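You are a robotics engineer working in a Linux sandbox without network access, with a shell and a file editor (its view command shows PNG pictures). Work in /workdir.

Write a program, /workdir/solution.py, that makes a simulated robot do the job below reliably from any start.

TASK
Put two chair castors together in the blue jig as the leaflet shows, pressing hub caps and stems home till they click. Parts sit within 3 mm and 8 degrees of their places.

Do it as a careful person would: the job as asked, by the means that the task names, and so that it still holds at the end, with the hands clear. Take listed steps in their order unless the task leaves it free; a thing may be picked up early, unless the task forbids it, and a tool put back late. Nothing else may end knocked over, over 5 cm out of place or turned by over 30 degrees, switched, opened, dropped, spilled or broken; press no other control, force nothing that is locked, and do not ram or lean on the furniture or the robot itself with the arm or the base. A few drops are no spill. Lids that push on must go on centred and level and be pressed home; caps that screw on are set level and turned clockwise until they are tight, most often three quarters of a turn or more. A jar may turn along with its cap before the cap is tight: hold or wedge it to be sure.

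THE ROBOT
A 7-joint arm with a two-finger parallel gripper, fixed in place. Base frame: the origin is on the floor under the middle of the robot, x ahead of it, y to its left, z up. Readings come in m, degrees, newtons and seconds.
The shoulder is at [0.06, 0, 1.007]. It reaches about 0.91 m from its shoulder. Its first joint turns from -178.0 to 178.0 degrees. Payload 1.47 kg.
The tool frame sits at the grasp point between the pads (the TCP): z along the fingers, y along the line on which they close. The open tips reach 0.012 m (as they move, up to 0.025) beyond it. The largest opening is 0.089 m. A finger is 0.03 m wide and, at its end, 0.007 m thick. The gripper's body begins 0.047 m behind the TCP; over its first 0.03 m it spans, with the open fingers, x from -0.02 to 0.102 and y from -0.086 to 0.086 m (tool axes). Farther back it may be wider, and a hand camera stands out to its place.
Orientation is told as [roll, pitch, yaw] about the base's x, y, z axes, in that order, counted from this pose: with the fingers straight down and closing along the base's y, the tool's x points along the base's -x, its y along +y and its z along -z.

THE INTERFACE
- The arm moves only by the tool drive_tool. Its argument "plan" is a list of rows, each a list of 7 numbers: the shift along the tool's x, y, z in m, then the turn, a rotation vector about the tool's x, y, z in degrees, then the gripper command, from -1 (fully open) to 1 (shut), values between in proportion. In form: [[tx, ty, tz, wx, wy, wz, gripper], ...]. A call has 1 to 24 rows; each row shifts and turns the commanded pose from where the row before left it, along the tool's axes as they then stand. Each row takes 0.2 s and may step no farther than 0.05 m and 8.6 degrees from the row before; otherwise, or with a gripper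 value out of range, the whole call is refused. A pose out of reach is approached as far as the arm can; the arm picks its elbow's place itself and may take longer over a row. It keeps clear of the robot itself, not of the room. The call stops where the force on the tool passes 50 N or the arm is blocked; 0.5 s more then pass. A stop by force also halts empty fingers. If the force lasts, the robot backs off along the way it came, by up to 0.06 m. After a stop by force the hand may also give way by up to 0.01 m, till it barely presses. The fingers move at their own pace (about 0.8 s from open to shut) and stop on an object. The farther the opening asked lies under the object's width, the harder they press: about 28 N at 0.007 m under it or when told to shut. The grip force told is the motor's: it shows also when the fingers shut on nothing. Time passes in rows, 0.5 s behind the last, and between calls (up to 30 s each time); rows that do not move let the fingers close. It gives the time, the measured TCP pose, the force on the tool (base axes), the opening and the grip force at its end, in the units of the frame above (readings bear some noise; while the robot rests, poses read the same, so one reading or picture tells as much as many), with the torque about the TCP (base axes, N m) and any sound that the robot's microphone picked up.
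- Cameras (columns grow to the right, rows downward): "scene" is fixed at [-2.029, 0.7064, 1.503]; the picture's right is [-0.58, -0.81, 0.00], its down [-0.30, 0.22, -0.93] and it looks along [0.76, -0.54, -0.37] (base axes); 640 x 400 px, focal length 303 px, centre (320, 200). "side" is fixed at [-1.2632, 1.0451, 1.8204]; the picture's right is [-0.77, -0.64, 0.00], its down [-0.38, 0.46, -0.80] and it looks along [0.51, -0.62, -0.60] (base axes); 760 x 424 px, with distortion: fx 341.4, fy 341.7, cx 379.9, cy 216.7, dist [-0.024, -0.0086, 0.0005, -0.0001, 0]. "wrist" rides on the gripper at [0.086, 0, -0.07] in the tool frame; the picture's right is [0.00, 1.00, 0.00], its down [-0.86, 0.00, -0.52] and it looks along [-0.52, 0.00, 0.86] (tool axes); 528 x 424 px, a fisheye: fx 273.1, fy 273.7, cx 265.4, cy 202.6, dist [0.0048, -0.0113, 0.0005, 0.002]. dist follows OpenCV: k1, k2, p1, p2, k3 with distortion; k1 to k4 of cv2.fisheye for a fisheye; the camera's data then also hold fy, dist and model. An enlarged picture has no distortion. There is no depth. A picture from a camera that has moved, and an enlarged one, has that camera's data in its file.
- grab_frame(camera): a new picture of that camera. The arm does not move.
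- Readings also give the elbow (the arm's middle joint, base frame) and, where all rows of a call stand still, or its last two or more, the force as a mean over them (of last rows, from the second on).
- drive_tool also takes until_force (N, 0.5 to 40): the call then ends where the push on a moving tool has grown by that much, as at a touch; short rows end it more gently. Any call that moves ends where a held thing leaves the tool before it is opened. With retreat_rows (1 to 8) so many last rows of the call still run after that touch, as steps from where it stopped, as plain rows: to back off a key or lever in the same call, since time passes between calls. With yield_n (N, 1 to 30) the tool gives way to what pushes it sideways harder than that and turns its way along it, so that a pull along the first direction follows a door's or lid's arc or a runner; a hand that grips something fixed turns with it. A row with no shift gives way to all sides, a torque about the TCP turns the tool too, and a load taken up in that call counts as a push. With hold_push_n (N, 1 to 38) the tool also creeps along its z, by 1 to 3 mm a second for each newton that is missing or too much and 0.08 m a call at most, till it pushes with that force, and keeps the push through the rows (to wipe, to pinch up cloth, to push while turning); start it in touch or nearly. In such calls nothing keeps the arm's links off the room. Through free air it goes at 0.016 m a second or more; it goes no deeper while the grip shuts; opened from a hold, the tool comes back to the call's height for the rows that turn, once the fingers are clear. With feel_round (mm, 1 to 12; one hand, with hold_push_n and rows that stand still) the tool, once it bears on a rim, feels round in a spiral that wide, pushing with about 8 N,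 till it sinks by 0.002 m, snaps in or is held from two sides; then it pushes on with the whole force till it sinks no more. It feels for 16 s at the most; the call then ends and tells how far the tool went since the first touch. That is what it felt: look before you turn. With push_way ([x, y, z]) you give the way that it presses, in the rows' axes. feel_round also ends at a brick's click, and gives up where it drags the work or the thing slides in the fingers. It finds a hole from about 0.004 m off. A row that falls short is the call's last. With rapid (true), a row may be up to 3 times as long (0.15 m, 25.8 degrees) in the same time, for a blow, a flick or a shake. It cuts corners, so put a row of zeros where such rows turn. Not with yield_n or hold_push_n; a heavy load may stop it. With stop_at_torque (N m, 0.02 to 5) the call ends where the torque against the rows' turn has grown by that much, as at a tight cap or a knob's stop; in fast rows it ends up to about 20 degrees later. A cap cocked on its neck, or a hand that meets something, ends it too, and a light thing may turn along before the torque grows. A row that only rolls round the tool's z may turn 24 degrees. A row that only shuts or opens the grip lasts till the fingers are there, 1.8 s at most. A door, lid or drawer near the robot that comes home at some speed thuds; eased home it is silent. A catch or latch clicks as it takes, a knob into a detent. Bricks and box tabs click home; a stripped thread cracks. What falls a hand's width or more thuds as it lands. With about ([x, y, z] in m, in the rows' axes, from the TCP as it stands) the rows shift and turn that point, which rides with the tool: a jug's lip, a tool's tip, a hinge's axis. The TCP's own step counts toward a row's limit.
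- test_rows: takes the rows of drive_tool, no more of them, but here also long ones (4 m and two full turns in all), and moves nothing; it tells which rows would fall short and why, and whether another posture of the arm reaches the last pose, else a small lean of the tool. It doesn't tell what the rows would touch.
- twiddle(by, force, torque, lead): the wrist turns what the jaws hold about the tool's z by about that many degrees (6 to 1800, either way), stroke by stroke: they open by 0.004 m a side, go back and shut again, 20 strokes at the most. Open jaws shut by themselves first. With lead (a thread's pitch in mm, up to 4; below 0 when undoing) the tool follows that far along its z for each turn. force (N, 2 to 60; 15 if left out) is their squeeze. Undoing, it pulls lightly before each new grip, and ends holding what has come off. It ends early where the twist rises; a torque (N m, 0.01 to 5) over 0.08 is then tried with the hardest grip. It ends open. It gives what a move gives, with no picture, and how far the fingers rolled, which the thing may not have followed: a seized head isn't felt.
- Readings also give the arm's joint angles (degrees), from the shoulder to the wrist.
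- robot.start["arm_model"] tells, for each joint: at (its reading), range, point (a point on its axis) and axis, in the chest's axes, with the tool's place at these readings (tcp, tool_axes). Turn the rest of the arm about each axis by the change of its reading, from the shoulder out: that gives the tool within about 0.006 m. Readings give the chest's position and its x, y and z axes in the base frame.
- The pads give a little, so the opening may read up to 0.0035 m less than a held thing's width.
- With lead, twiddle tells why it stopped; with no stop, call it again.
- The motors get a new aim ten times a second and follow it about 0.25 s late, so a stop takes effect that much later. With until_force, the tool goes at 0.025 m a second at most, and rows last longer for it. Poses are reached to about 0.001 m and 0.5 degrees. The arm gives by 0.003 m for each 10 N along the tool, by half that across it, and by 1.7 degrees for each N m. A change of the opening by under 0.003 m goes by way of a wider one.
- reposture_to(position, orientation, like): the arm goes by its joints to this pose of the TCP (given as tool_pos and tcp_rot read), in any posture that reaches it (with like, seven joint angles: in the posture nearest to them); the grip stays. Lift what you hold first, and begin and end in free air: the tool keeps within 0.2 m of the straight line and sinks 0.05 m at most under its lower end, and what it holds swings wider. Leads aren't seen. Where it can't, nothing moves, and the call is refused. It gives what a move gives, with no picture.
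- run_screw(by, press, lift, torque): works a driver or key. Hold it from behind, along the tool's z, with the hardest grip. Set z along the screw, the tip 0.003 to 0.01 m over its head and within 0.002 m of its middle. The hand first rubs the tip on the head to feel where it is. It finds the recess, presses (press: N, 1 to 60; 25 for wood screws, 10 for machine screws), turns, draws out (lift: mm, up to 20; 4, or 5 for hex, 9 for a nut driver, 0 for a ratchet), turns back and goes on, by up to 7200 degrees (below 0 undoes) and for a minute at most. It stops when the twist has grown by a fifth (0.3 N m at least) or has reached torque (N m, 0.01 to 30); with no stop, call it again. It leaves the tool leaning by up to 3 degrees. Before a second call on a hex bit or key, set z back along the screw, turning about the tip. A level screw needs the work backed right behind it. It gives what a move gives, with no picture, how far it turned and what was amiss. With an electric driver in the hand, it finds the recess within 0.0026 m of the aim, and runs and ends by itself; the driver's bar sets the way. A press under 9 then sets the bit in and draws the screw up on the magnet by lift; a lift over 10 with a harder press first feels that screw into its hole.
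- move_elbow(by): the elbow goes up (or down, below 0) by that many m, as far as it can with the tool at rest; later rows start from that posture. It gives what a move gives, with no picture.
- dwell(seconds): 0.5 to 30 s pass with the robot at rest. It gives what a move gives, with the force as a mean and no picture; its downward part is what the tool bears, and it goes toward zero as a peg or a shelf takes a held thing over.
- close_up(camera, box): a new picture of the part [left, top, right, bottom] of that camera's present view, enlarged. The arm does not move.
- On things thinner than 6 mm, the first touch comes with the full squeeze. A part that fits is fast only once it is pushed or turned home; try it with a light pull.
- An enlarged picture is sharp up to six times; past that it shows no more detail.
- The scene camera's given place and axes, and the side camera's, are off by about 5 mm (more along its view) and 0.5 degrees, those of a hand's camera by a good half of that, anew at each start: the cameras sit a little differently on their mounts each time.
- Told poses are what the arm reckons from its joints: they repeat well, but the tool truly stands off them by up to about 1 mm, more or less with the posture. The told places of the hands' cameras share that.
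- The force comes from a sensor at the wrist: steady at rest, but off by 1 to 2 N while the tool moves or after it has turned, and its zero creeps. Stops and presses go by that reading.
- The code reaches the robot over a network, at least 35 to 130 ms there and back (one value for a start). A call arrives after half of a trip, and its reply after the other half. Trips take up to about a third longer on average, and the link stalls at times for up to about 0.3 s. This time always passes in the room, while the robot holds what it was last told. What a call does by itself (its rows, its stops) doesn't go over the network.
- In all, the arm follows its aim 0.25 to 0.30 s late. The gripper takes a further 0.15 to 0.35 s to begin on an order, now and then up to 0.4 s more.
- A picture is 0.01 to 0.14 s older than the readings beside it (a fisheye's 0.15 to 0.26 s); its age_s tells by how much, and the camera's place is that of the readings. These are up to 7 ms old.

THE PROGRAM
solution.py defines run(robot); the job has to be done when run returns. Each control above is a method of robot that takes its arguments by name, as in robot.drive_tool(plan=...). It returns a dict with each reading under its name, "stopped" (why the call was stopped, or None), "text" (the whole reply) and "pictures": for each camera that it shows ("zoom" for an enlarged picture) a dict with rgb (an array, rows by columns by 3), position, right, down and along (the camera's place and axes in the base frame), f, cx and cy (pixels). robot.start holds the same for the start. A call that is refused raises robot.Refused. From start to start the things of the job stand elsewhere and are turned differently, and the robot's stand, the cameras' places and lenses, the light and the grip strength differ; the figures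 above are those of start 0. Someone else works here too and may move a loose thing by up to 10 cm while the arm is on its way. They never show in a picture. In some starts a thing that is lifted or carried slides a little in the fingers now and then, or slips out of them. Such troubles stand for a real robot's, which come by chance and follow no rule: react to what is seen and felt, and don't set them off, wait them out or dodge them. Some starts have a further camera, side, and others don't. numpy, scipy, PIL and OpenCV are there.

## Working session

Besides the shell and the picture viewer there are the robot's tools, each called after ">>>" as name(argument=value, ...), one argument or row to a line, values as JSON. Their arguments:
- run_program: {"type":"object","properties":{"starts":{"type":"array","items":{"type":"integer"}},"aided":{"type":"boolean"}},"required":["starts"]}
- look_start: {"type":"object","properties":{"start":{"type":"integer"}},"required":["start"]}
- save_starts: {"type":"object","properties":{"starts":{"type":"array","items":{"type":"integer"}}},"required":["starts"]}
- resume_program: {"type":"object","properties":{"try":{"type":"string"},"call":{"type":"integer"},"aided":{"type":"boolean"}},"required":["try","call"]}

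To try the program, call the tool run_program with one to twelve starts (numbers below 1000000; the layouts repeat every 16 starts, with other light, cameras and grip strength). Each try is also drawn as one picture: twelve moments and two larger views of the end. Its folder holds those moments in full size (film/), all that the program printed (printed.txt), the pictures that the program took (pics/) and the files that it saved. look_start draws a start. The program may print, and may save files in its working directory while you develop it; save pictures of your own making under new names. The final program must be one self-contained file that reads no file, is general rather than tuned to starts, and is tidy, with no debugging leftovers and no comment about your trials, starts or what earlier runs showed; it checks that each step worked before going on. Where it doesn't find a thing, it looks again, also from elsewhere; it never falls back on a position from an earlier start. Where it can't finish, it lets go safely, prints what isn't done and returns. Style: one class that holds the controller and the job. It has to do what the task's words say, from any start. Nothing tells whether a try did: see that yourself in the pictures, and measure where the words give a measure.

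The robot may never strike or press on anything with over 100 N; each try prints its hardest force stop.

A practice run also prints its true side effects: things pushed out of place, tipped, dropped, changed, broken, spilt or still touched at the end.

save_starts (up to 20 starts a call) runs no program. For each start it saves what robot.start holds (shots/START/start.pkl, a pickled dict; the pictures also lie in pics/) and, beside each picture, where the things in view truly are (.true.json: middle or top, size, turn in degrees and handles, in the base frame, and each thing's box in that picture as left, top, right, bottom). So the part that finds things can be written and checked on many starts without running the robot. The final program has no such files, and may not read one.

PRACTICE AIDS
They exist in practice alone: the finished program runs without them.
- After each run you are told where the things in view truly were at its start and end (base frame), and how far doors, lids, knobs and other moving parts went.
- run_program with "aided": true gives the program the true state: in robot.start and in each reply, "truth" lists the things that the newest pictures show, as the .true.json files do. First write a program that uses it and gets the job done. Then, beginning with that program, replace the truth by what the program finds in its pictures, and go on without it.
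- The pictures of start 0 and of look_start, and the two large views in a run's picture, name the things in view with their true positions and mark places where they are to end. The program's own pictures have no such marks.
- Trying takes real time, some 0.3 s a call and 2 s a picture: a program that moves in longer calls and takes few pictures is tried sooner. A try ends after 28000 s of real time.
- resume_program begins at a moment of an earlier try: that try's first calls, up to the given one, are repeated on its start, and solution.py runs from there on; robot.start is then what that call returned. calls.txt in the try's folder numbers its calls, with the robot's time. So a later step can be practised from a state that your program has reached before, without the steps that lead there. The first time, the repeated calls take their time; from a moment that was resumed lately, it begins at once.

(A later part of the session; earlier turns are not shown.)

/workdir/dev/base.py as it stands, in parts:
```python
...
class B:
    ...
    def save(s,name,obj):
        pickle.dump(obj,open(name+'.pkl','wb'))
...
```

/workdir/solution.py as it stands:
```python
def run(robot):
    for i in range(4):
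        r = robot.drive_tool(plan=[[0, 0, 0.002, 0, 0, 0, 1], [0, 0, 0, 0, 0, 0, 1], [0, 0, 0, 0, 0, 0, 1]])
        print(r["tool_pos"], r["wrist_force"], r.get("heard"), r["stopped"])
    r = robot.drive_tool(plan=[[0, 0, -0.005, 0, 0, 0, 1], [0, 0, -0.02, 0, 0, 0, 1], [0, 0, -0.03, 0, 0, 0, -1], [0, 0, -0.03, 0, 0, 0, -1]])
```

```bash
cd /workdir && cp src/main.py solution.py; for r in runs/04[01]_*; do awk '/^cap /{c=1} /^stem /{c=0} c&&/left|proud|press/{printf "%s |", $0} END{print ""}' $r/log.txt | sed 's/  */ /g; s/ m 0\.[0-9]*//g' | cut -c1-520; done; ls runs | grep -n "03[6-9]"
```

```text
 left 1.9 of 7 [0.2, 0.0, 0.1] | proud 1.2 [-0.1 -0.6 1.2] | press [-1.4, -1.3, 6.1] True snap | proud 0.3 [-0. 0. 0.3] | left 2.2 of 7 [0.1, 0.4, -0.3] | proud 1.1 [-0.4 -0.2 1.1] | press [-0.6, -1.6, 7.0] True snap | proud 0.3 [-0.5 0.4 0.3] |
 left 1.4 of 7 [0.3, 0.3, 1.0] | proud 1.1 [-0.1 0.2 1.1] | press [-0.1, -0.6, 4.7] True snap | proud 0.4 [-0.1 0.3 0.4] | left 1.6 of 7 [0.1, 0.0, 0.0] | proud 1.2 [-0.4 0.1 1.2] | press [-0.3, -0.6, 4.7] True snap | proud 0.2 [-0.1 0.4 0.2] |
 left 1.9 of 7 [-0.1, 0.1, 0.6] | proud 1.5 [ 0.6 -0.1 1.5] | press [0.1, 0.0, 3.5] True snap | proud 0.6 [0.1 0.3 0.6] | left 2.1 of 7 [0.0, 0.2, 0.5] | proud 1.3 [-0.3 -0.8 1.3] | press [-1.1, -1.5, 5.8] True snap | proud 0.7 [-0.4 -0.2 0.7] |
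 left 2.2 of 7 [0.3, 0.0, 0.0] | proud 1.4 [-0.5 -0.7 1.4] | press [0.0, -0.4, 5.4] True snap | proud 0.5 [-0.5 -0.4 0.5] | left 2.0 of 7 [-0.1, 0.2, 0.7] | proud 1.2 [ 0.1 -0.3 1.2] | press [-0.8, -0.8, 4.3] True snap | proud 0.5 [-0.3 0.1 0.5] |
 left 1.5 of 7 [0.1, 0.1, -0.1] | proud 1.3 [-0.6 -0.5 1.3] | press [-0.7, -1.2, 5.6] True snap | proud 0.6 [-0.5 -0.1 0.6] | left 2.6 of 7 [-0.3, 0.8, 0.1] | proud 1.1 [-0.2 -0.1 1.1] | press [-0.9, 0.7, 4.5] True snap | proud 0.6 [-0.2 0.3 0.6] |
 left 1.7 of 7 [0.0, -0.1, 0.2] | proud 1.2 [0.3 0.2 1.2] | press [-1.0, -1.2, 5.0] True snap | proud 0.5 [-0.2 0.2 0.5] | left 1.2 of 7 [0.1, 0.0, 2.0] | proud 1.1 [-0. 0.2 1.1] | press [-0.8, -1.6, 6.1] True snap | proud 0.5 [-0. 0.1 0.5] |
 proud None [0.6 0.3 5.6] | left 2.4 of 7 [0.1, 0.1, 1.4] | proud 1.4 [0. 0. 1.4] | press [-0.8, -1.0, 8.1] True snap | proud 0.6 [-0.5 0. 0.6] | proud 0.6 [-0.3 -0.3 0.6] |
 proud None [-0.4 0.2 5.9] | left 10.9 of 7 [-0.4, 0.2, 0.7] | left 10.9 of 7 [-0.4, 0.2, 0.7] | left 11.0 of 7 [0.2, 0.1, 0.6] | left 10.9 of 7 [0.2, 0.1, 0.6] | left 11.1 of 7 [0.6, 0.1, 0.7] | left 11.1 of 7 [0.6, 0.1, 0.7] | left 10.9 of 7 [-0.1, -0.4, 0.9] | left 10.9 of 7 [-0.1, -0.4, 0.9] | left 10.7 of 7 [-0.2, 0.2, 0.7] | left 10.7 of 7 [-0.2, 0.2, 0.7] | left 10.9 of 7 [-0.1, 0.0, 0.5] | left 10.9 of 7 [-0.1, 0.0, 0.5] | left 12.3 of 7 [-0.2, 0.0, 0.7] | left 12.2 of 7 [-0.2, 0.0, 0.7] | left 12.2 of 7 [-
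 proud None [0.3 0.1 6.2] | left 1.5 of 7 [-0.1, 0.2, 0.6] | proud 1.4 [-0.2 0.3 1.4] | press [-0.3, -1.7, 5.8] True snap | proud 0.7 [-0.3 0.3 0.7] | left 1.8 of 7 [0.0, -0.3, 0.8] | proud 1.4 [0.2 0.3 1.4] | press [-0.3, -0.8, 5.7] True snap | proud 0.7 [0. 0.5 0.7] |
 left 3.0 of 7 [-0.1, -0.1, 0.0] | proud 1.1 [-0.3 -0.1 1.1] | press [-0.5, -1.4, 5.2] True snap | proud 0.5 [ 0. -0.2 0.5] | left 1.2 of 7 [-0.3, 0.2, 1.2] | proud 1.0 [ 0. -0.3 1. ] | press [-0.8, -1.2, 6.1] True snap | proud 0.5 [-0.4 0.1 0.5] |
 left 2.2 of 7 [0.3, 0.0, 0.1] | proud 1.3 [-0.4 -0.4 1.3] | press [0.2, -0.5, 3.8] True snap | proud 0.4 [-0.1 -0.1 0.4] | left 2.0 of 7 [-0.2, 0.0, 0.1] | proud 1.2 [-0.3 -0.3 1.2] | press [-0.1, -0.8, 5.0] True snap | proud 0.2 [-0.5 0.1 0.2] |
 left 2.3 of 7 [0.2, 0.0, 0.7] | proud 1.4 [-0.5 -0.2 1.4] | press [0.3, -1.2, 4.9] True snap | proud 0.4 [-0.3 0.2 0.4] | proud None [ 0. -0. 5.9] | left 2.4 of 7 [-0.3, 0.1, 0.2] | proud 1.5 [-0.2 0.5 1.5] | press [-0.9, -1.2, 5.4] True snap | proud 0.5 [-0.7 0.7 0.5] |
105:036_start234
106:037_start240
107:037_start241
108:037_start243
109:037_start245
110:037_start252
111:038_start245
112:039_start245
```

```bash
cd /workdir && cat > solution.py <<'P'
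def run(robot):
    r = robot.start
    print(r["tool_pos"], r["wrist_force"])
    z = r["tool_pos"][2]
    r = robot.drive_tool(plan=[[0, 0, round(z - 0.8335, 3), 0, 0, 0, 1], [0] * 6 + [1], [0] * 6 + [1]])
    print(r["tool_pos"], r["wrist_force"], r.get("heard"), r["stopped"])
    for d in (0.001, 0.001, 0.001, 0.001, 0.001, 0.002, 0.002, 0.002, 0.003, 0.003):
        r = robot.drive_tool(plan=[[0, 0, d, 0, 0, 0, 1], [0] * 6 + [1], [0] * 6 + [1]])
        print(d, r["tool_pos"], r["wrist_force"], r.get("heard"), r["stopped"])
    r = robot.drive_tool(plan=[[0, 0, -0.005, 0, 0, 0, 1], [0, 0, -0.02, 0, 0, 0, 1], [0, 0, -0.03, 0, 0, 0, -1], [0, 0, -0.03, 0, 0, 0, -1]])
P
```

```text
(no output)
```

>>> resume_program(
  try="044_start303",
  call=419,
)

```text
start 303: the program ran to its end; ended at 707 s after 12 calls; force stops 0; side effects: none; picture: runs/047_start303/film.png
truly, at the start (base frame, m): castor axle middle [0.45, 0.397, 0.759], turned -156.0 degrees; grey castor wheel middle [0.15, 0.562, 0.739], turned -54.0 degrees; grey castor wheel middle [0.104, 0.631, 0.739], turned 125.0 degrees; castor body middle [0.231, 0.717, 0.757], turned -54.0 degrees; brake disc middle [0.237, 0.494, 0.752], turned -45.0 degrees; castor axle middle [0.274, 0.389, 0.759], turned -176.0 degrees; grey castor wheel middle [0.434, 0.319, 0.739], turned -61.0 degrees; grey castor wheel middle [0.521, 0.264, 0.739], turned -17.0 degrees; castor body middle [0.541, 0.414, 0.757], turned -44.0 degrees; brake disc middle [0.325, 0.407, 0.752], turned -45.0 degrees; hub cap middle [0.291, 0.465, 0.748], turned -28.0 degrees; castor stem middle [0.218, 0.536, 0.758], turned -45.0 degrees; hub cap middle [0.268, 0.592, 0.736], turned -146.0 degrees; castor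 stem middle [0.366, 0.387, 0.758], turned -45.0 degrees; castor parts board middle [0.292, 0.462, 0.743], turned -45.0 degrees; body rest middle [0.235, 0.721, 0.745], turned -54.0 degrees
truly, at the end (base frame, m): castor axle middle [0.367, 0.635, 0.771], turned -158.0 degrees; grey castor wheel middle [0.451, 0.55, 0.784], turned 33.0 degrees; grey castor wheel middle [0.367, 0.635, 0.784], turned 124.0 degrees; castor body middle [0.358, 0.618, 0.769], turned -45.0 degrees; grey castor wheel middle [0.452, 0.55, 0.755], turned -60.0 degrees; grey castor wheel middle [0.367, 0.635, 0.755], turned -17.0 degrees; castor body middle [0.442, 0.534, 0.769], turned -45.0 degrees; hub cap middle [0.452, 0.55, 0.799], turned -26.0 degrees; hub cap middle [0.367, 0.635, 0.799], turned -146.0 degrees; castor stem middle [0.366, 0.387, 0.758], turned -45.0 degrees; leaflet middle [0.557, 0.736, 0.863], turned -30.0 degrees; body rest middle [0.545, 0.419, 0.745], turned -44.0 degrees; castor parts board middle [0.292, 0.462, 0.743], turned -45.0 degrees; body rest middle [0.235, 0.721, 0.745], turned -54.0 degrees; cable box middle [0.651, 0.301, 0.739], turned -45.0 degrees; stylus box middle [0.559, 0.209, 0.738], turned -45.0 degrees
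[0.4525, 0.5495, 0.8436] [0.0, -0.1, 0.0]
[0.4516, 0.5498, 0.8335] [-0.1, -0.3, -0.2] None None
0.001 [0.4517, 0.5496, 0.8323] [0.2, -0.2, -0.2] None None
0.001 [0.4517, 0.5496, 0.8312] [-0.3, 0.1, -0.2] None None
0.001 [0.4517, 0.5497, 0.8309] [0.2, -0.1, 1.3] None None
0.001 [0.4517, 0.5497, 0.8308] [0.0, -0.4, 2.3] None None
0.001 [0.452, 0.5499, 0.8308] [0.1, -0.3, 3.3] None None
0.002 [0.4523, 0.5501, 0.8297] [-0.3, -1.2, 5.1] snap None
0.002 [0.4523, 0.5501, 0.8296] [-0.6, -1.1, 7.4] None None
0.002 [0.4525, 0.5503, 0.8296] [-0.9, -1.6, 9.6] None None
0.003 [0.4529, 0.5511, 0.8298] [-2.0, -2.8, 13.2] None None
0.003 [0.4529, 0.5512, 0.8298] [-2.4, -3.6, 17.1] None None
```

```bash
cd /workdir && cp src/main.py solution.py && cmp solution.py runs/044_start303/solution.py && echo identical
```

```text
identical
```

>>> run_program(
  starts=[306,307,308,309,310,311],
)

```text
start 306: the program ran to its end; ended at 741 s after 496 calls; force stops 0; side effects: none; picture: runs/048_start306/film.png
truly, at the start (base frame, m): castor axle middle [0.231, 0.708, 0.759], turned 75.0 degrees; grey castor wheel middle [0.06, 0.552, 0.739], turned -45.0 degrees; grey castor wheel middle [-0.02, 0.585, 0.739], turned -148.0 degrees; castor body middle [0.107, 0.656, 0.757], turned -18.0 degrees; brake disc middle [0.121, 0.453, 0.752], turned -42.0 degrees; castor axle middle [0.244, 0.467, 0.759], turned -60.0 degrees; grey castor wheel middle [0.343, 0.224, 0.739], turned 7.0 degrees; grey castor wheel middle [0.444, 0.302, 0.739], turned -120.0 degrees; castor body middle [0.464, 0.434, 0.757], turned -43.0 degrees; brake disc middle [0.214, 0.371, 0.752], turned -42.0 degrees; hub cap middle [0.365, 0.363, 0.736], turned -46.0 degrees; castor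 stem middle [0.1, 0.494, 0.758], turned -42.0 degrees; hub cap middle [0.315, 0.4, 0.736], turned 167.0 degrees; castor stem middle [0.256, 0.354, 0.758], turned -42.0 degrees; castor parts board middle [0.178, 0.424, 0.743], turned -42.0 degrees
truly, at the end (base frame, m): grey castor wheel middle [0.345, 0.515, 0.784], turned -44.0 degrees; grey castor wheel middle [0.26, 0.6, 0.784], turned -57.0 degrees; castor body middle [0.252, 0.583, 0.77], turned -45.0 degrees; grey castor wheel middle [0.346, 0.515, 0.755], turned -68.0 degrees; grey castor wheel middle [0.261, 0.6, 0.755], turned 142.0 degrees; castor body middle [0.337, 0.498, 0.77], turned -45.0 degrees; hub cap middle [0.261, 0.6, 0.799], turned -46.0 degrees; castor stem middle [0.315, 0.457, 0.769], turned -45.0 degrees; hub cap middle [0.346, 0.515, 0.799], turned 19.0 degrees; castor stem middle [0.23, 0.542, 0.769], turned -45.0 degrees; castor parts board middle [0.178, 0.424, 0.743], turned -42.0 degrees; body rest middle [0.468, 0.437, 0.745], turned -44.0 degrees; body rest middle [0.108, 0.661, 0.745], turned -18.0 degrees; leaflet middle [0.536, 0.66, 0.863], turned -48.0 degrees; stylus box middle [0.453, 0.174, 0.738], turned -45.0 degrees; cable box middle [0.544, 0.266, 0.739], turned -45.0 degrees
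Both castors are put together, with caps and stems clicked home.

start 307: the program ran to its end; ended at 768 s after 475 calls; force stops 0; side effects: none; picture: runs/048_start307/film.png
truly, at the start (base frame, m): castor axle middle [0.189, 0.465, 0.759], turned -16.0 degrees; grey castor wheel middle [0.127, 0.634, 0.739], turned -50.0 degrees; grey castor wheel middle [0.066, 0.682, 0.739], turned -41.0 degrees; castor body middle [0.234, 0.766, 0.757], turned -48.0 degrees; brake disc middle [0.202, 0.53, 0.752], turned -45.0 degrees; castor axle middle [0.159, 0.691, 0.759], turned 119.0 degrees; grey castor wheel middle [0.327, 0.313, 0.739], turned -88.0 degrees; grey castor wheel middle [0.465, 0.31, 0.739], turned -154.0 degrees; castor body middle [0.534, 0.432, 0.757], turned -76.0 degrees; brake disc middle [0.289, 0.442, 0.752], turned -45.0 degrees; castor stem middle [0.182, 0.571, 0.758], turned -45.0 degrees; hub cap middle [0.39, 0.471, 0.736], turned -40.0 degrees; castor stem middle [0.331, 0.423, 0.758], turned -45.0 degrees; castor parts board middle [0.257, 0.497, 0.743], turned -45.0 degrees; body rest middle [0.238, 0.77, 0.745], turned -48.0 degrees; phone middle [0.094, 0.873, 0.812], turned 45.0 degrees
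truly, at the end (base frame, m): castor axle middle [0.331, 0.671, 0.771], turned -16.0 degrees; grey castor wheel middle [0.416, 0.586, 0.784], turned -49.0 degrees; grey castor wheel middle [0.331, 0.671, 0.784], turned -71.0 degrees; castor body middle [0.408, 0.569, 0.77], turned -44.0 degrees; castor axle middle [0.416, 0.586, 0.771], turned 119.0 degrees; grey castor wheel middle [0.332, 0.671, 0.755], turned -89.0 degrees; grey castor wheel middle [0.417, 0.586, 0.755], turned 117.0 degrees; castor body middle [0.323, 0.654, 0.77], turned -44.0 degrees; hub cap middle [0.416, 0.586, 0.799], turned 85.0 degrees; castor stem middle [0.386, 0.528, 0.769], turned -44.0 degrees; hub cap middle [0.331, 0.671, 0.799], turned -40.0 degrees; castor stem middle [0.301, 0.612, 0.769], turned -44.0 degrees; castor parts board middle [0.257, 0.497, 0.743], turned -45.0 degrees; body rest middle [0.539, 0.434, 0.745], turned -76.0 degrees; body rest middle [0.238, 0.77, 0.745], turned -48.0 degrees; leaflet middle [0.509, 0.805, 0.863], turned -37.0 degrees
Both castors are put together, with caps and stems clicked home.

start 308: the program ran to its end; ended at 759 s after 469 calls; force stops 0; side effects: none; picture: runs/048_start308/film.png
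truly, at the start (base frame, m): castor axle middle [0.13, 0.32, 0.759], turned -118.0 degrees; grey castor wheel middle [0.095, 0.446, 0.739], turned -45.0 degrees; grey castor wheel middle [0.021, 0.507, 0.739], turned -43.0 degrees; castor body middle [0.136, 0.549, 0.757], turned -39.0 degrees; brake disc middle [0.166, 0.353, 0.752], turned -45.0 degrees; castor axle middle [0.035, 0.427, 0.759], turned 164.0 degrees; grey castor wheel middle [0.34, 0.177, 0.739], turned -48.0 degrees; grey castor wheel middle [0.397, 0.115, 0.739], turned 164.0 degrees; castor body middle [0.447, 0.241, 0.757], turned -40.0 degrees; brake disc middle [0.254, 0.265, 0.752], turned -45.0 degrees; hub cap middle [0.287, 0.359, 0.736], turned -128.0 degrees; castor stem middle [0.147, 0.395, 0.758], turned -45.0 degrees; hub cap middle [0.172, 0.467, 0.736], turned 136.0 degrees; phone middle [0.059, 0.697, 0.812], turned 45.0 degrees; display tablet middle [0.025, 0.73, 0.811], turned 45.0 degrees; body rest middle [0.139, 0.554, 0.745], turned -39.0 degrees
truly, at the end (base frame, m): grey castor wheel middle [0.381, 0.409, 0.784], turned -133.0 degrees; grey castor wheel middle [0.296, 0.494, 0.755], turned 47.0 degrees; castor body middle [0.287, 0.477, 0.77], turned -45.0 degrees; grey castor wheel middle [0.381, 0.409, 0.755], turned -49.0 degrees; grey castor wheel middle [0.295, 0.494, 0.784], turned -15.0 degrees; castor body middle [0.372, 0.392, 0.77], turned -44.0 degrees; hub cap middle [0.296, 0.494, 0.799], turned -127.0 degrees; castor stem middle [0.265, 0.436, 0.769], turned -45.0 degrees; hub cap middle [0.381, 0.409, 0.799], turned -20.0 degrees; castor stem middle [0.351, 0.351, 0.769], turned -44.0 degrees; castor parts board middle [0.221, 0.32, 0.743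], turned -45.0 degrees; body rest middle [0.45, 0.245, 0.745], turned -40.0 degrees; leaflet middle [0.48, 0.565, 0.863], turned -49.0 degrees; body rest middle [0.139, 0.554, 0.745], turned -38.0 degrees; stylus box middle [0.488, 0.068, 0.738], turned -45.0 degrees; cable box middle [0.58, 0.16, 0.739], turned -45.0 degrees
Both castors are put together, with caps and stems clicked home.

start 309: the program ran to its end; ended at 753 s after 478 calls; force stops 0; side effects: none; picture: runs/048_start309/film.png
truly, at the start (base frame, m): castor axle middle [0.232, 0.361, 0.759], turned 16.0 degrees; grey castor wheel middle [0.094, 0.598, 0.739], turned -69.0 degrees; grey castor wheel middle [-0.037, 0.641, 0.739], turned 12.0 degrees; castor body middle [0.166, 0.72, 0.757], turned -58.0 degrees; brake disc middle [0.166, 0.494, 0.752], turned -45.0 degrees; castor axle middle [0.048, 0.669, 0.759], turned -8.0 degrees; grey castor wheel middle [0.389, 0.348, 0.739], turned -46.0 degrees; grey castor wheel middle [0.4, 0.25, 0.739], turned 150.0 degrees; castor body middle [0.512, 0.483, 0.757], turned -30.0 degrees; brake disc middle [0.254, 0.407, 0.752], turned -45.0 degrees; hub cap middle [0.32, 0.755, 0.736], turned 138.0 degrees; castor stem middle [0.147, 0.536, 0.758], turned -45.0 degrees; hub cap middle [0.525, 0.346, 0.736], turned 9.0 degrees; castor stem middle [0.296, 0.387, 0.758], turned -45.0 degrees; castor parts board middle [0.221, 0.462, 0.743], turned -45.0 degrees; body rest middle [0.514, 0.488, 0.745], turned -30.0 degrees
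truly, at the end (base frame, m): grey castor wheel middle [0.38, 0.551, 0.784], turned -70.0 degrees; grey castor wheel middle [0.381, 0.551, 0.755], turned 101.0 degrees; castor body middle [0.287, 0.619, 0.77], turned -45.0 degrees; castor axle middle [0.381, 0.551, 0.771], turned -7.0 degrees; grey castor wheel middle [0.296, 0.636, 0.755], turned -48.0 degrees; grey castor wheel middle [0.296, 0.636, 0.784], turned 85.0 degrees; castor body middle [0.372, 0.534, 0.77], turned -44.0 degrees; hub cap middle [0.381, 0.551, 0.799], turned 123.0 degrees; castor stem middle [0.35, 0.493, 0.769], turned -44.0 degrees; hub cap middle [0.296, 0.635, 0.799], turned -80.0 degrees; castor stem middle [0.265, 0.578, 0.769], turned -45.0 degrees; castor parts board middle [0.221, 0.462, 0.743], turned -45.0 degrees; body rest middle [0.514, 0.488, 0.745], turned -30.0 degrees; body rest middle [0.17, 0.723, 0.745], turned -58.0 degrees; stylus box middle [0.488, 0.209, 0.738], turned -45.0 degrees; cable box middle [0.58, 0.301, 0.739], turned -45.0 degrees
Both castors are put together, with caps and stems clicked home.

start 310: the program ran to its end; ended at 770 s after 469 calls; force stops 0; side effects: none; picture: runs/048_start310/film.png
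truly, at the start (base frame, m): castor axle middle [0.421, 0.417, 0.759], turned -167.0 degrees; grey castor wheel middle [0.125, 0.569, 0.739], turned -61.0 degrees; grey castor wheel middle [0.151, 0.707, 0.739], turned 141.0 degrees; castor body middle [0.284, 0.741, 0.757], turned -18.0 degrees; brake disc middle [0.237, 0.494, 0.752], turned -45.0 degrees; castor axle middle [0.231, 0.436, 0.759], turned 170.0 degrees; grey castor wheel middle [0.427, 0.336, 0.739], turned 44.0 degrees; grey castor wheel middle [0.536, 0.329, 0.739], turned -70.0 degrees; castor body middle [0.573, 0.45, 0.757], turned -58.0 degrees; brake disc middle [0.325, 0.407, 0.752], turned -45.0 degrees; hub cap middle [0.284, 0.425, 0.748], turned 64.0 degrees; castor stem middle [0.218, 0.536, 0.758], turned -45.0 degrees; hub cap middle [0.201, 0.597, 0.736], turned 101.0 degrees; castor stem middle [0.366, 0.387, 0.758], turned -45.0 degrees; stylus box middle [0.559, 0.209, 0.738], turned -45.0 degrees; battery middle [0.603, 0.151, 0.739], turned -45.0 degrees
truly, at the end (base frame, m): grey castor wheel middle [0.451, 0.551, 0.784], turned 33.0 degrees; grey castor wheel middle [0.451, 0.551, 0.755], turned 141.0 degrees; castor body middle [0.443, 0.534, 0.77], turned -44.0 degrees; castor axle middle [0.451, 0.551, 0.771], turned -99.0 degrees; grey castor wheel middle [0.366, 0.636, 0.784], turned 44.0 degrees; grey castor wheel middle [0.367, 0.635, 0.755], turned -70.0 degrees; castor body middle [0.358, 0.619, 0.77], turned -45.0 degrees; hub cap middle [0.451, 0.551, 0.799], turned 64.0 degrees; castor stem middle [0.336, 0.578, 0.769], turned -45.0 degrees; hub cap middle [0.367, 0.635, 0.799], turned 116.0 degrees; castor stem middle [0.421, 0.492, 0.769], turned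 -44.0 degrees; castor parts board middle [0.292, 0.462, 0.743], turned -45.0 degrees; body rest middle [0.577, 0.453, 0.745], turned -58.0 degrees; leaflet middle [0.652, 0.663, 0.863], turned -42.0 degrees; stylus box middle [0.559, 0.209, 0.738], turned -45.0 degrees; cable box middle [0.651, 0.301, 0.739], turned -45.0 degrees
Both castors are put together, with caps and stems clicked home.

start 311: the program ran to its end; ended at 877 s after 568 calls; force stops 0; side effects: none; picture: runs/048_start311/film.png
truly, at the start (base frame, m): castor axle middle [0.28, 0.566, 0.759], turned -173.0 degrees; grey castor wheel middle [0.193, 0.582, 0.739], turned -65.0 degrees; grey castor wheel middle [0.085, 0.597, 0.739], turned 154.0 degrees; castor body middle [0.257, 0.667, 0.757], turned -50.0 degrees; brake disc middle [0.272, 0.459, 0.752], turned -45.0 degrees; castor axle middle [0.231, 0.431, 0.759], turned 68.0 degrees; grey castor wheel middle [0.472, 0.293, 0.739], turned 46.0 degrees; grey castor wheel middle [0.538, 0.21, 0.739], turned -86.0 degrees; castor body middle [0.639, 0.394, 0.757], turned -34.0 degrees; brake disc middle [0.36, 0.371, 0.752], turned -45.0 degrees; hub cap middle [0.34, 0.725, 0.736], turned -89.0 degrees; castor stem middle [0.253, 0.501, 0.758], turned -45.0 degrees; hub cap middle [0.405, 0.417, 0.742], turned 148.0 degrees; castor stem middle [0.402, 0.352, 0.758], turned -45.0 degrees; castor parts board middle [0.327, 0.426, 0.743], turned -45.0 degrees; body rest middle [0.261, 0.671, 0.745], turned -50.0 degrees
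truly, at the end (base frame, m): castor axle middle [0.487, 0.515, 0.771], turned 98.0 degrees; grey castor wheel middle [0.402, 0.6, 0.784], turned -153.0 degrees; grey castor wheel middle [0.487, 0.515, 0.784], turned 153.0 degrees; castor body middle [0.478, 0.498, 0.77], turned -44.0 degrees; castor axle middle [0.402, 0.6, 0.771], turned -24.0 degrees; grey castor wheel middle [0.487, 0.515, 0.755], turned 48.0 degrees; grey castor wheel middle [0.402, 0.6, 0.755], turned -177.0 degrees; castor body middle [0.393, 0.583, 0.77], turned -45.0 degrees; hub cap middle [0.402, 0.6, 0.799], turned -105.0 degrees; castor stem middle [0.371, 0.542, 0.769], turned -45.0 degrees; hub cap middle [0.487, 0.515, 0.799], turned -16.0 degrees; castor stem middle [0.457, 0.457, 0.769], turned -44.0 degrees; castor parts board middle [0.327, 0.427, 0.743], turned -45.0 degrees; body rest middle [0.641, 0.399, 0.745], turned -34.0 degrees; body rest middle [0.261, 0.671, 0.745], turned -50.0 degrees; stylus box middle [0.594, 0.174, 0.738], turned -45.0 degrees
Both castors are put together, with caps and stems clicked home.
```

```bash
cd /workdir && for r in runs/044_* runs/048_*; do echo $r $(awk '{c[$4]++} END{for(k in c) printf "%s=%d ",k,c[k]}' $r/calls.txt); done
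cat > /tmp/sheet.py <<'P'
import sys,glob
from PIL import Image,ImageDraw
run,out=sys.argv[1:3]
fs=sorted(glob.glob(f'/workdir/runs/{run}/pics/*_zoom.png'))[17:]
n=13; s=135
o=Image.new('RGB',(n*s,((len(fs)-1)//n+1)*s))
for i,f in enumerate(fs):
    m=Image.open(f).convert('RGB').resize((s,s)); ImageDraw.Draw(m).text((2,2),f.split('/')[-1][:3],fill=(255,255,0)); o.paste(m,(s*(i%n),s*(i//n)))
o.save(out)
P
python3 /tmp/sheet.py 044_start302 /tmp/a.png; python3 /tmp/sheet.py 048_start311 /tmp/b.png
```

```text
runs/044_start300 drive_tool=380 grab_frame=3 reposture_to=1 move_elbow=5 close_up=89
runs/044_start301 drive_tool=387 grab_frame=3 move_elbow=7 close_up=94
runs/044_start302 drive_tool=445 grab_frame=3 reposture_to=1 dwell=1 move_elbow=7 close_up=104
runs/044_start303 drive_tool=383 grab_frame=3 move_elbow=2 close_up=95
runs/044_start304 drive_tool=379 grab_frame=3 move_elbow=2 close_up=89
runs/044_start305 drive_tool=389 grab_frame=3 move_elbow=2 close_up=90
runs/048_start306 drive_tool=387 grab_frame=3 move_elbow=13 close_up=93
runs/048_start307 drive_tool=376 grab_frame=3 move_elbow=6 close_up=90
runs/048_start308 drive_tool=372 grab_frame=3 move_elbow=5 close_up=89
runs/048_start309 drive_tool=383 grab_frame=3 move_elbow=3 close_up=89
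runs/048_start310 drive_tool=372 grab_frame=3 move_elbow=5 close_up=89
runs/048_start311 drive_tool=450 grab_frame=3 move_elbow=8 close_up=107
```

View /tmp/a.png

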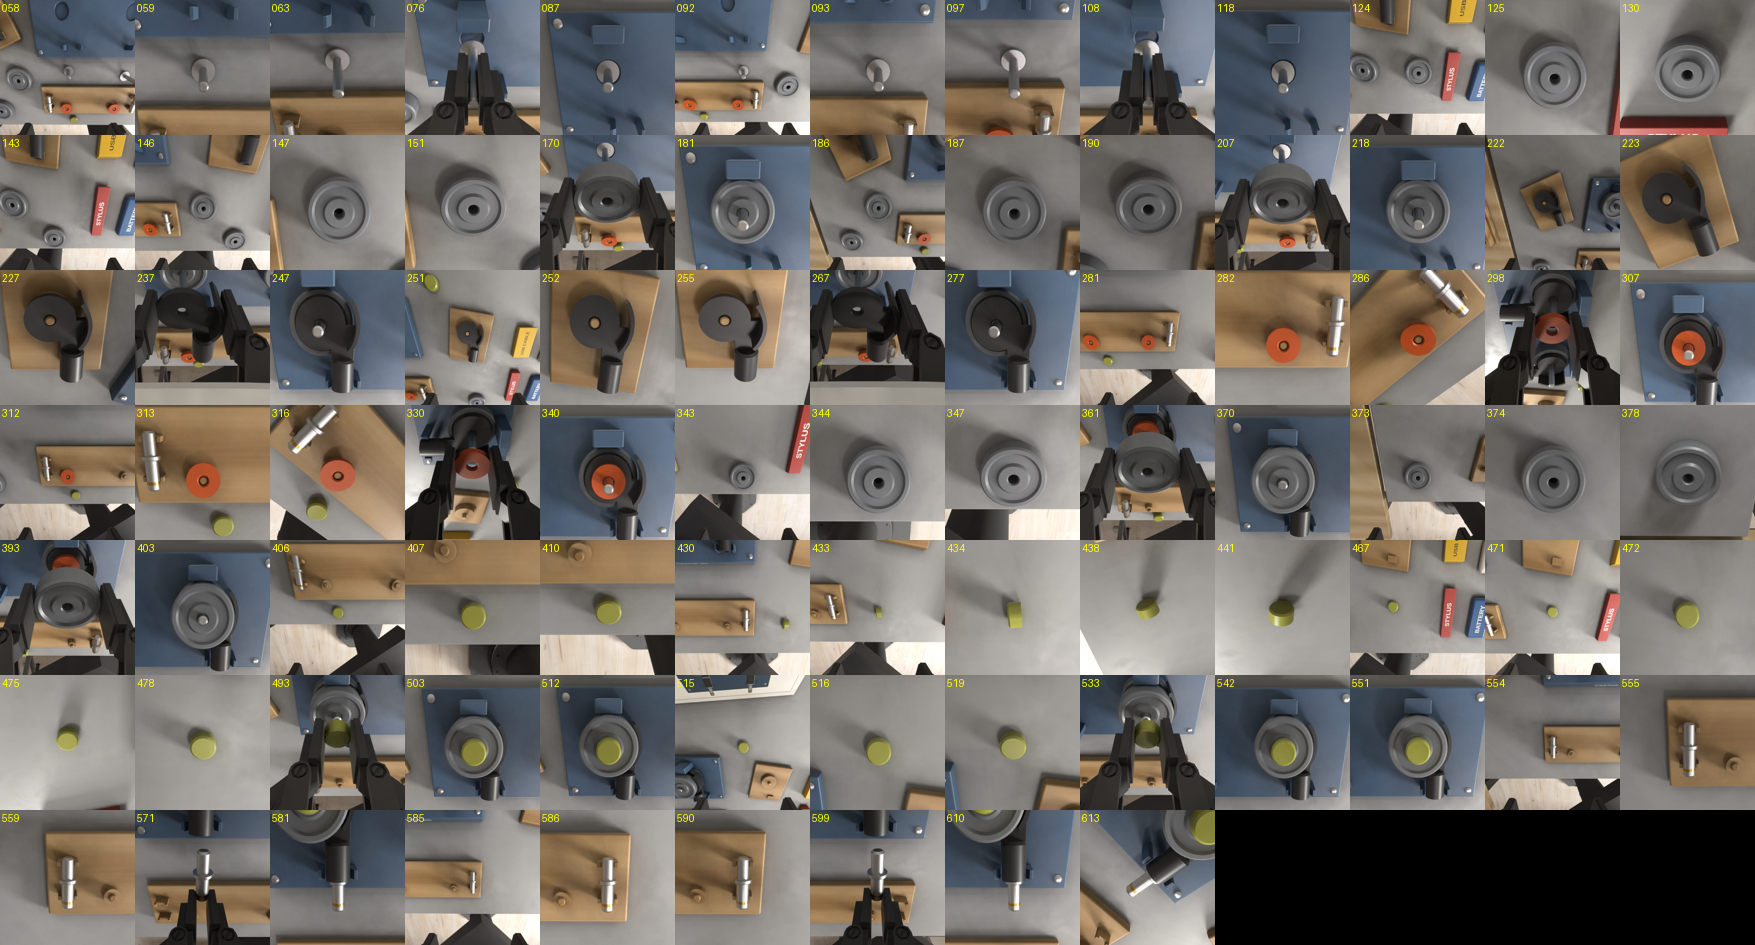

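View /tmp/b.png

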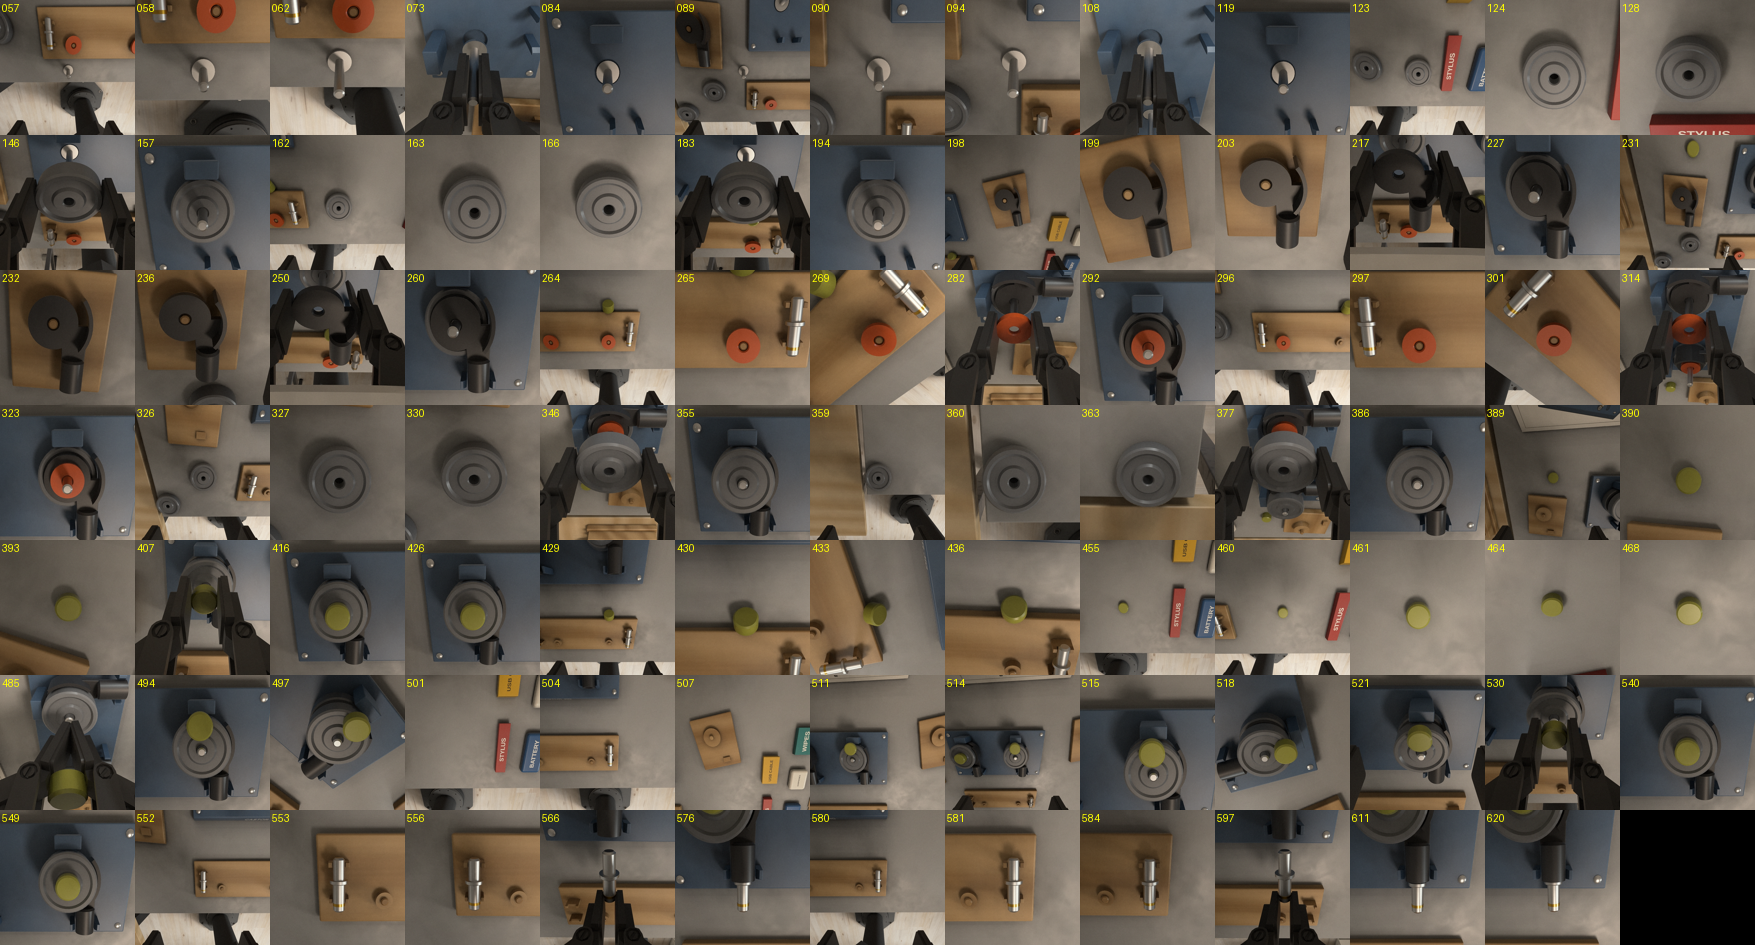

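```bash
cd /workdir && python3 - <<'P'
from PIL import Image
ims=[Image.open(f'runs/048_start311/pics/{n}_zoom.png').convert('RGB').resize((440,440)) for n in (468,485,494,407,521,530)]
o=Image.new('RGB',(1320,880))
for i,m in enumerate(ims): o.paste(m,(440*(i%3),440*(i//3)))
o.save('/tmp/a.png')
P
sed -n 395,452p runs/048_start311/calls.txt | awk '{printf "%s:%s:%s ", $1,$2,substr($4,1,2)} END{print ""}'; cat runs/048_start311/pics/485_zoom.json | head -c 600
```

```text
395:622.2:dr 396:626.6:dr 397:628.3:mo 398:629.6:dr 399:630.4:dr 400:632.2:dr 401:633.4:dr 402:635.6:dr 403:637.5:dr 404:641.9:dr 405:642.8:mo 406:644.1:dr 407:644.2:cl 408:646.8:dr 409:647.6:mo 410:649.8:dr 411:649.9:cl 412:649.9:cl 413:653.6:dr 414:655.0:dr 415:655.1:cl 416:661.5:dr 417:662.6:mo 418:663.8:dr 419:663.8:cl 420:665.5:dr 421:667.1:dr 422:669.7:dr 423:671.1:dr 424:672.5:dr 425:673.5:dr 426:675.8:dr 427:676.6:dr 428:678.2:dr 429:679.0:dr 430:679.9:dr 431:681.3:dr 432:683.1:dr 433:684.0:mo 434:685.2:dr 435:685.3:cl 436:686.4:dr 437:687.7:dr 438:689.9:dr 439:691.1:dr 440:692.5:dr 441:694.0:dr 442:697.4:dr 443:698.8:dr 444:698.8:cl 445:701.6:dr 446:703.0:dr 447:703.0:cl 448:705.1:dr 449:707.9:dr 450:709.3:dr 451:709.3:cl 452:711.9:dr 
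{"position": [0.5465, 0.4544, 0.9094], "right": [-0.7065, -0.7077, -0.002], "down": [-0.6061, 0.6035, 0.5181], "along": [-0.3655, 0.3673, -0.8553], "f": 569.7, "cx": 284.8, "cy": 116.2, "age_s": 0.18}
```

View /tmp/a.png

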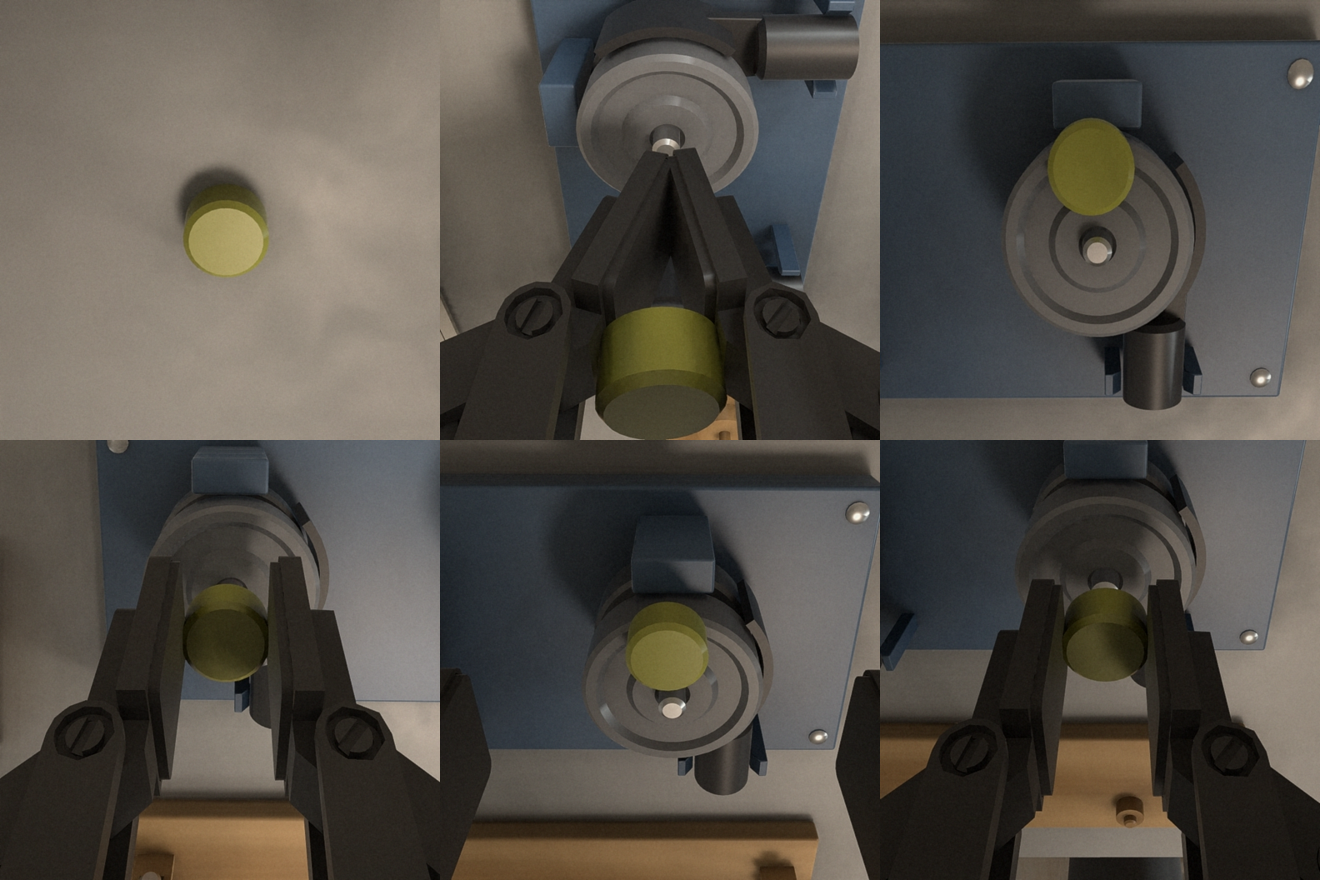

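```bash
cd /workdir && python3 /tmp/sheet.py 044_start301 /tmp/a.png; python3 /tmp/sheet.py 044_start303 /tmp/b.png; python3 /tmp/sheet.py 048_start306 /tmp/c.png; cmp solution.py runs/048_start311/solution.py && echo "solution.py is the tested file"; grep -n -i "open(\|pickle\|truth\|debug\|trial" solution.py
```

```text
solution.py is the tested file
```

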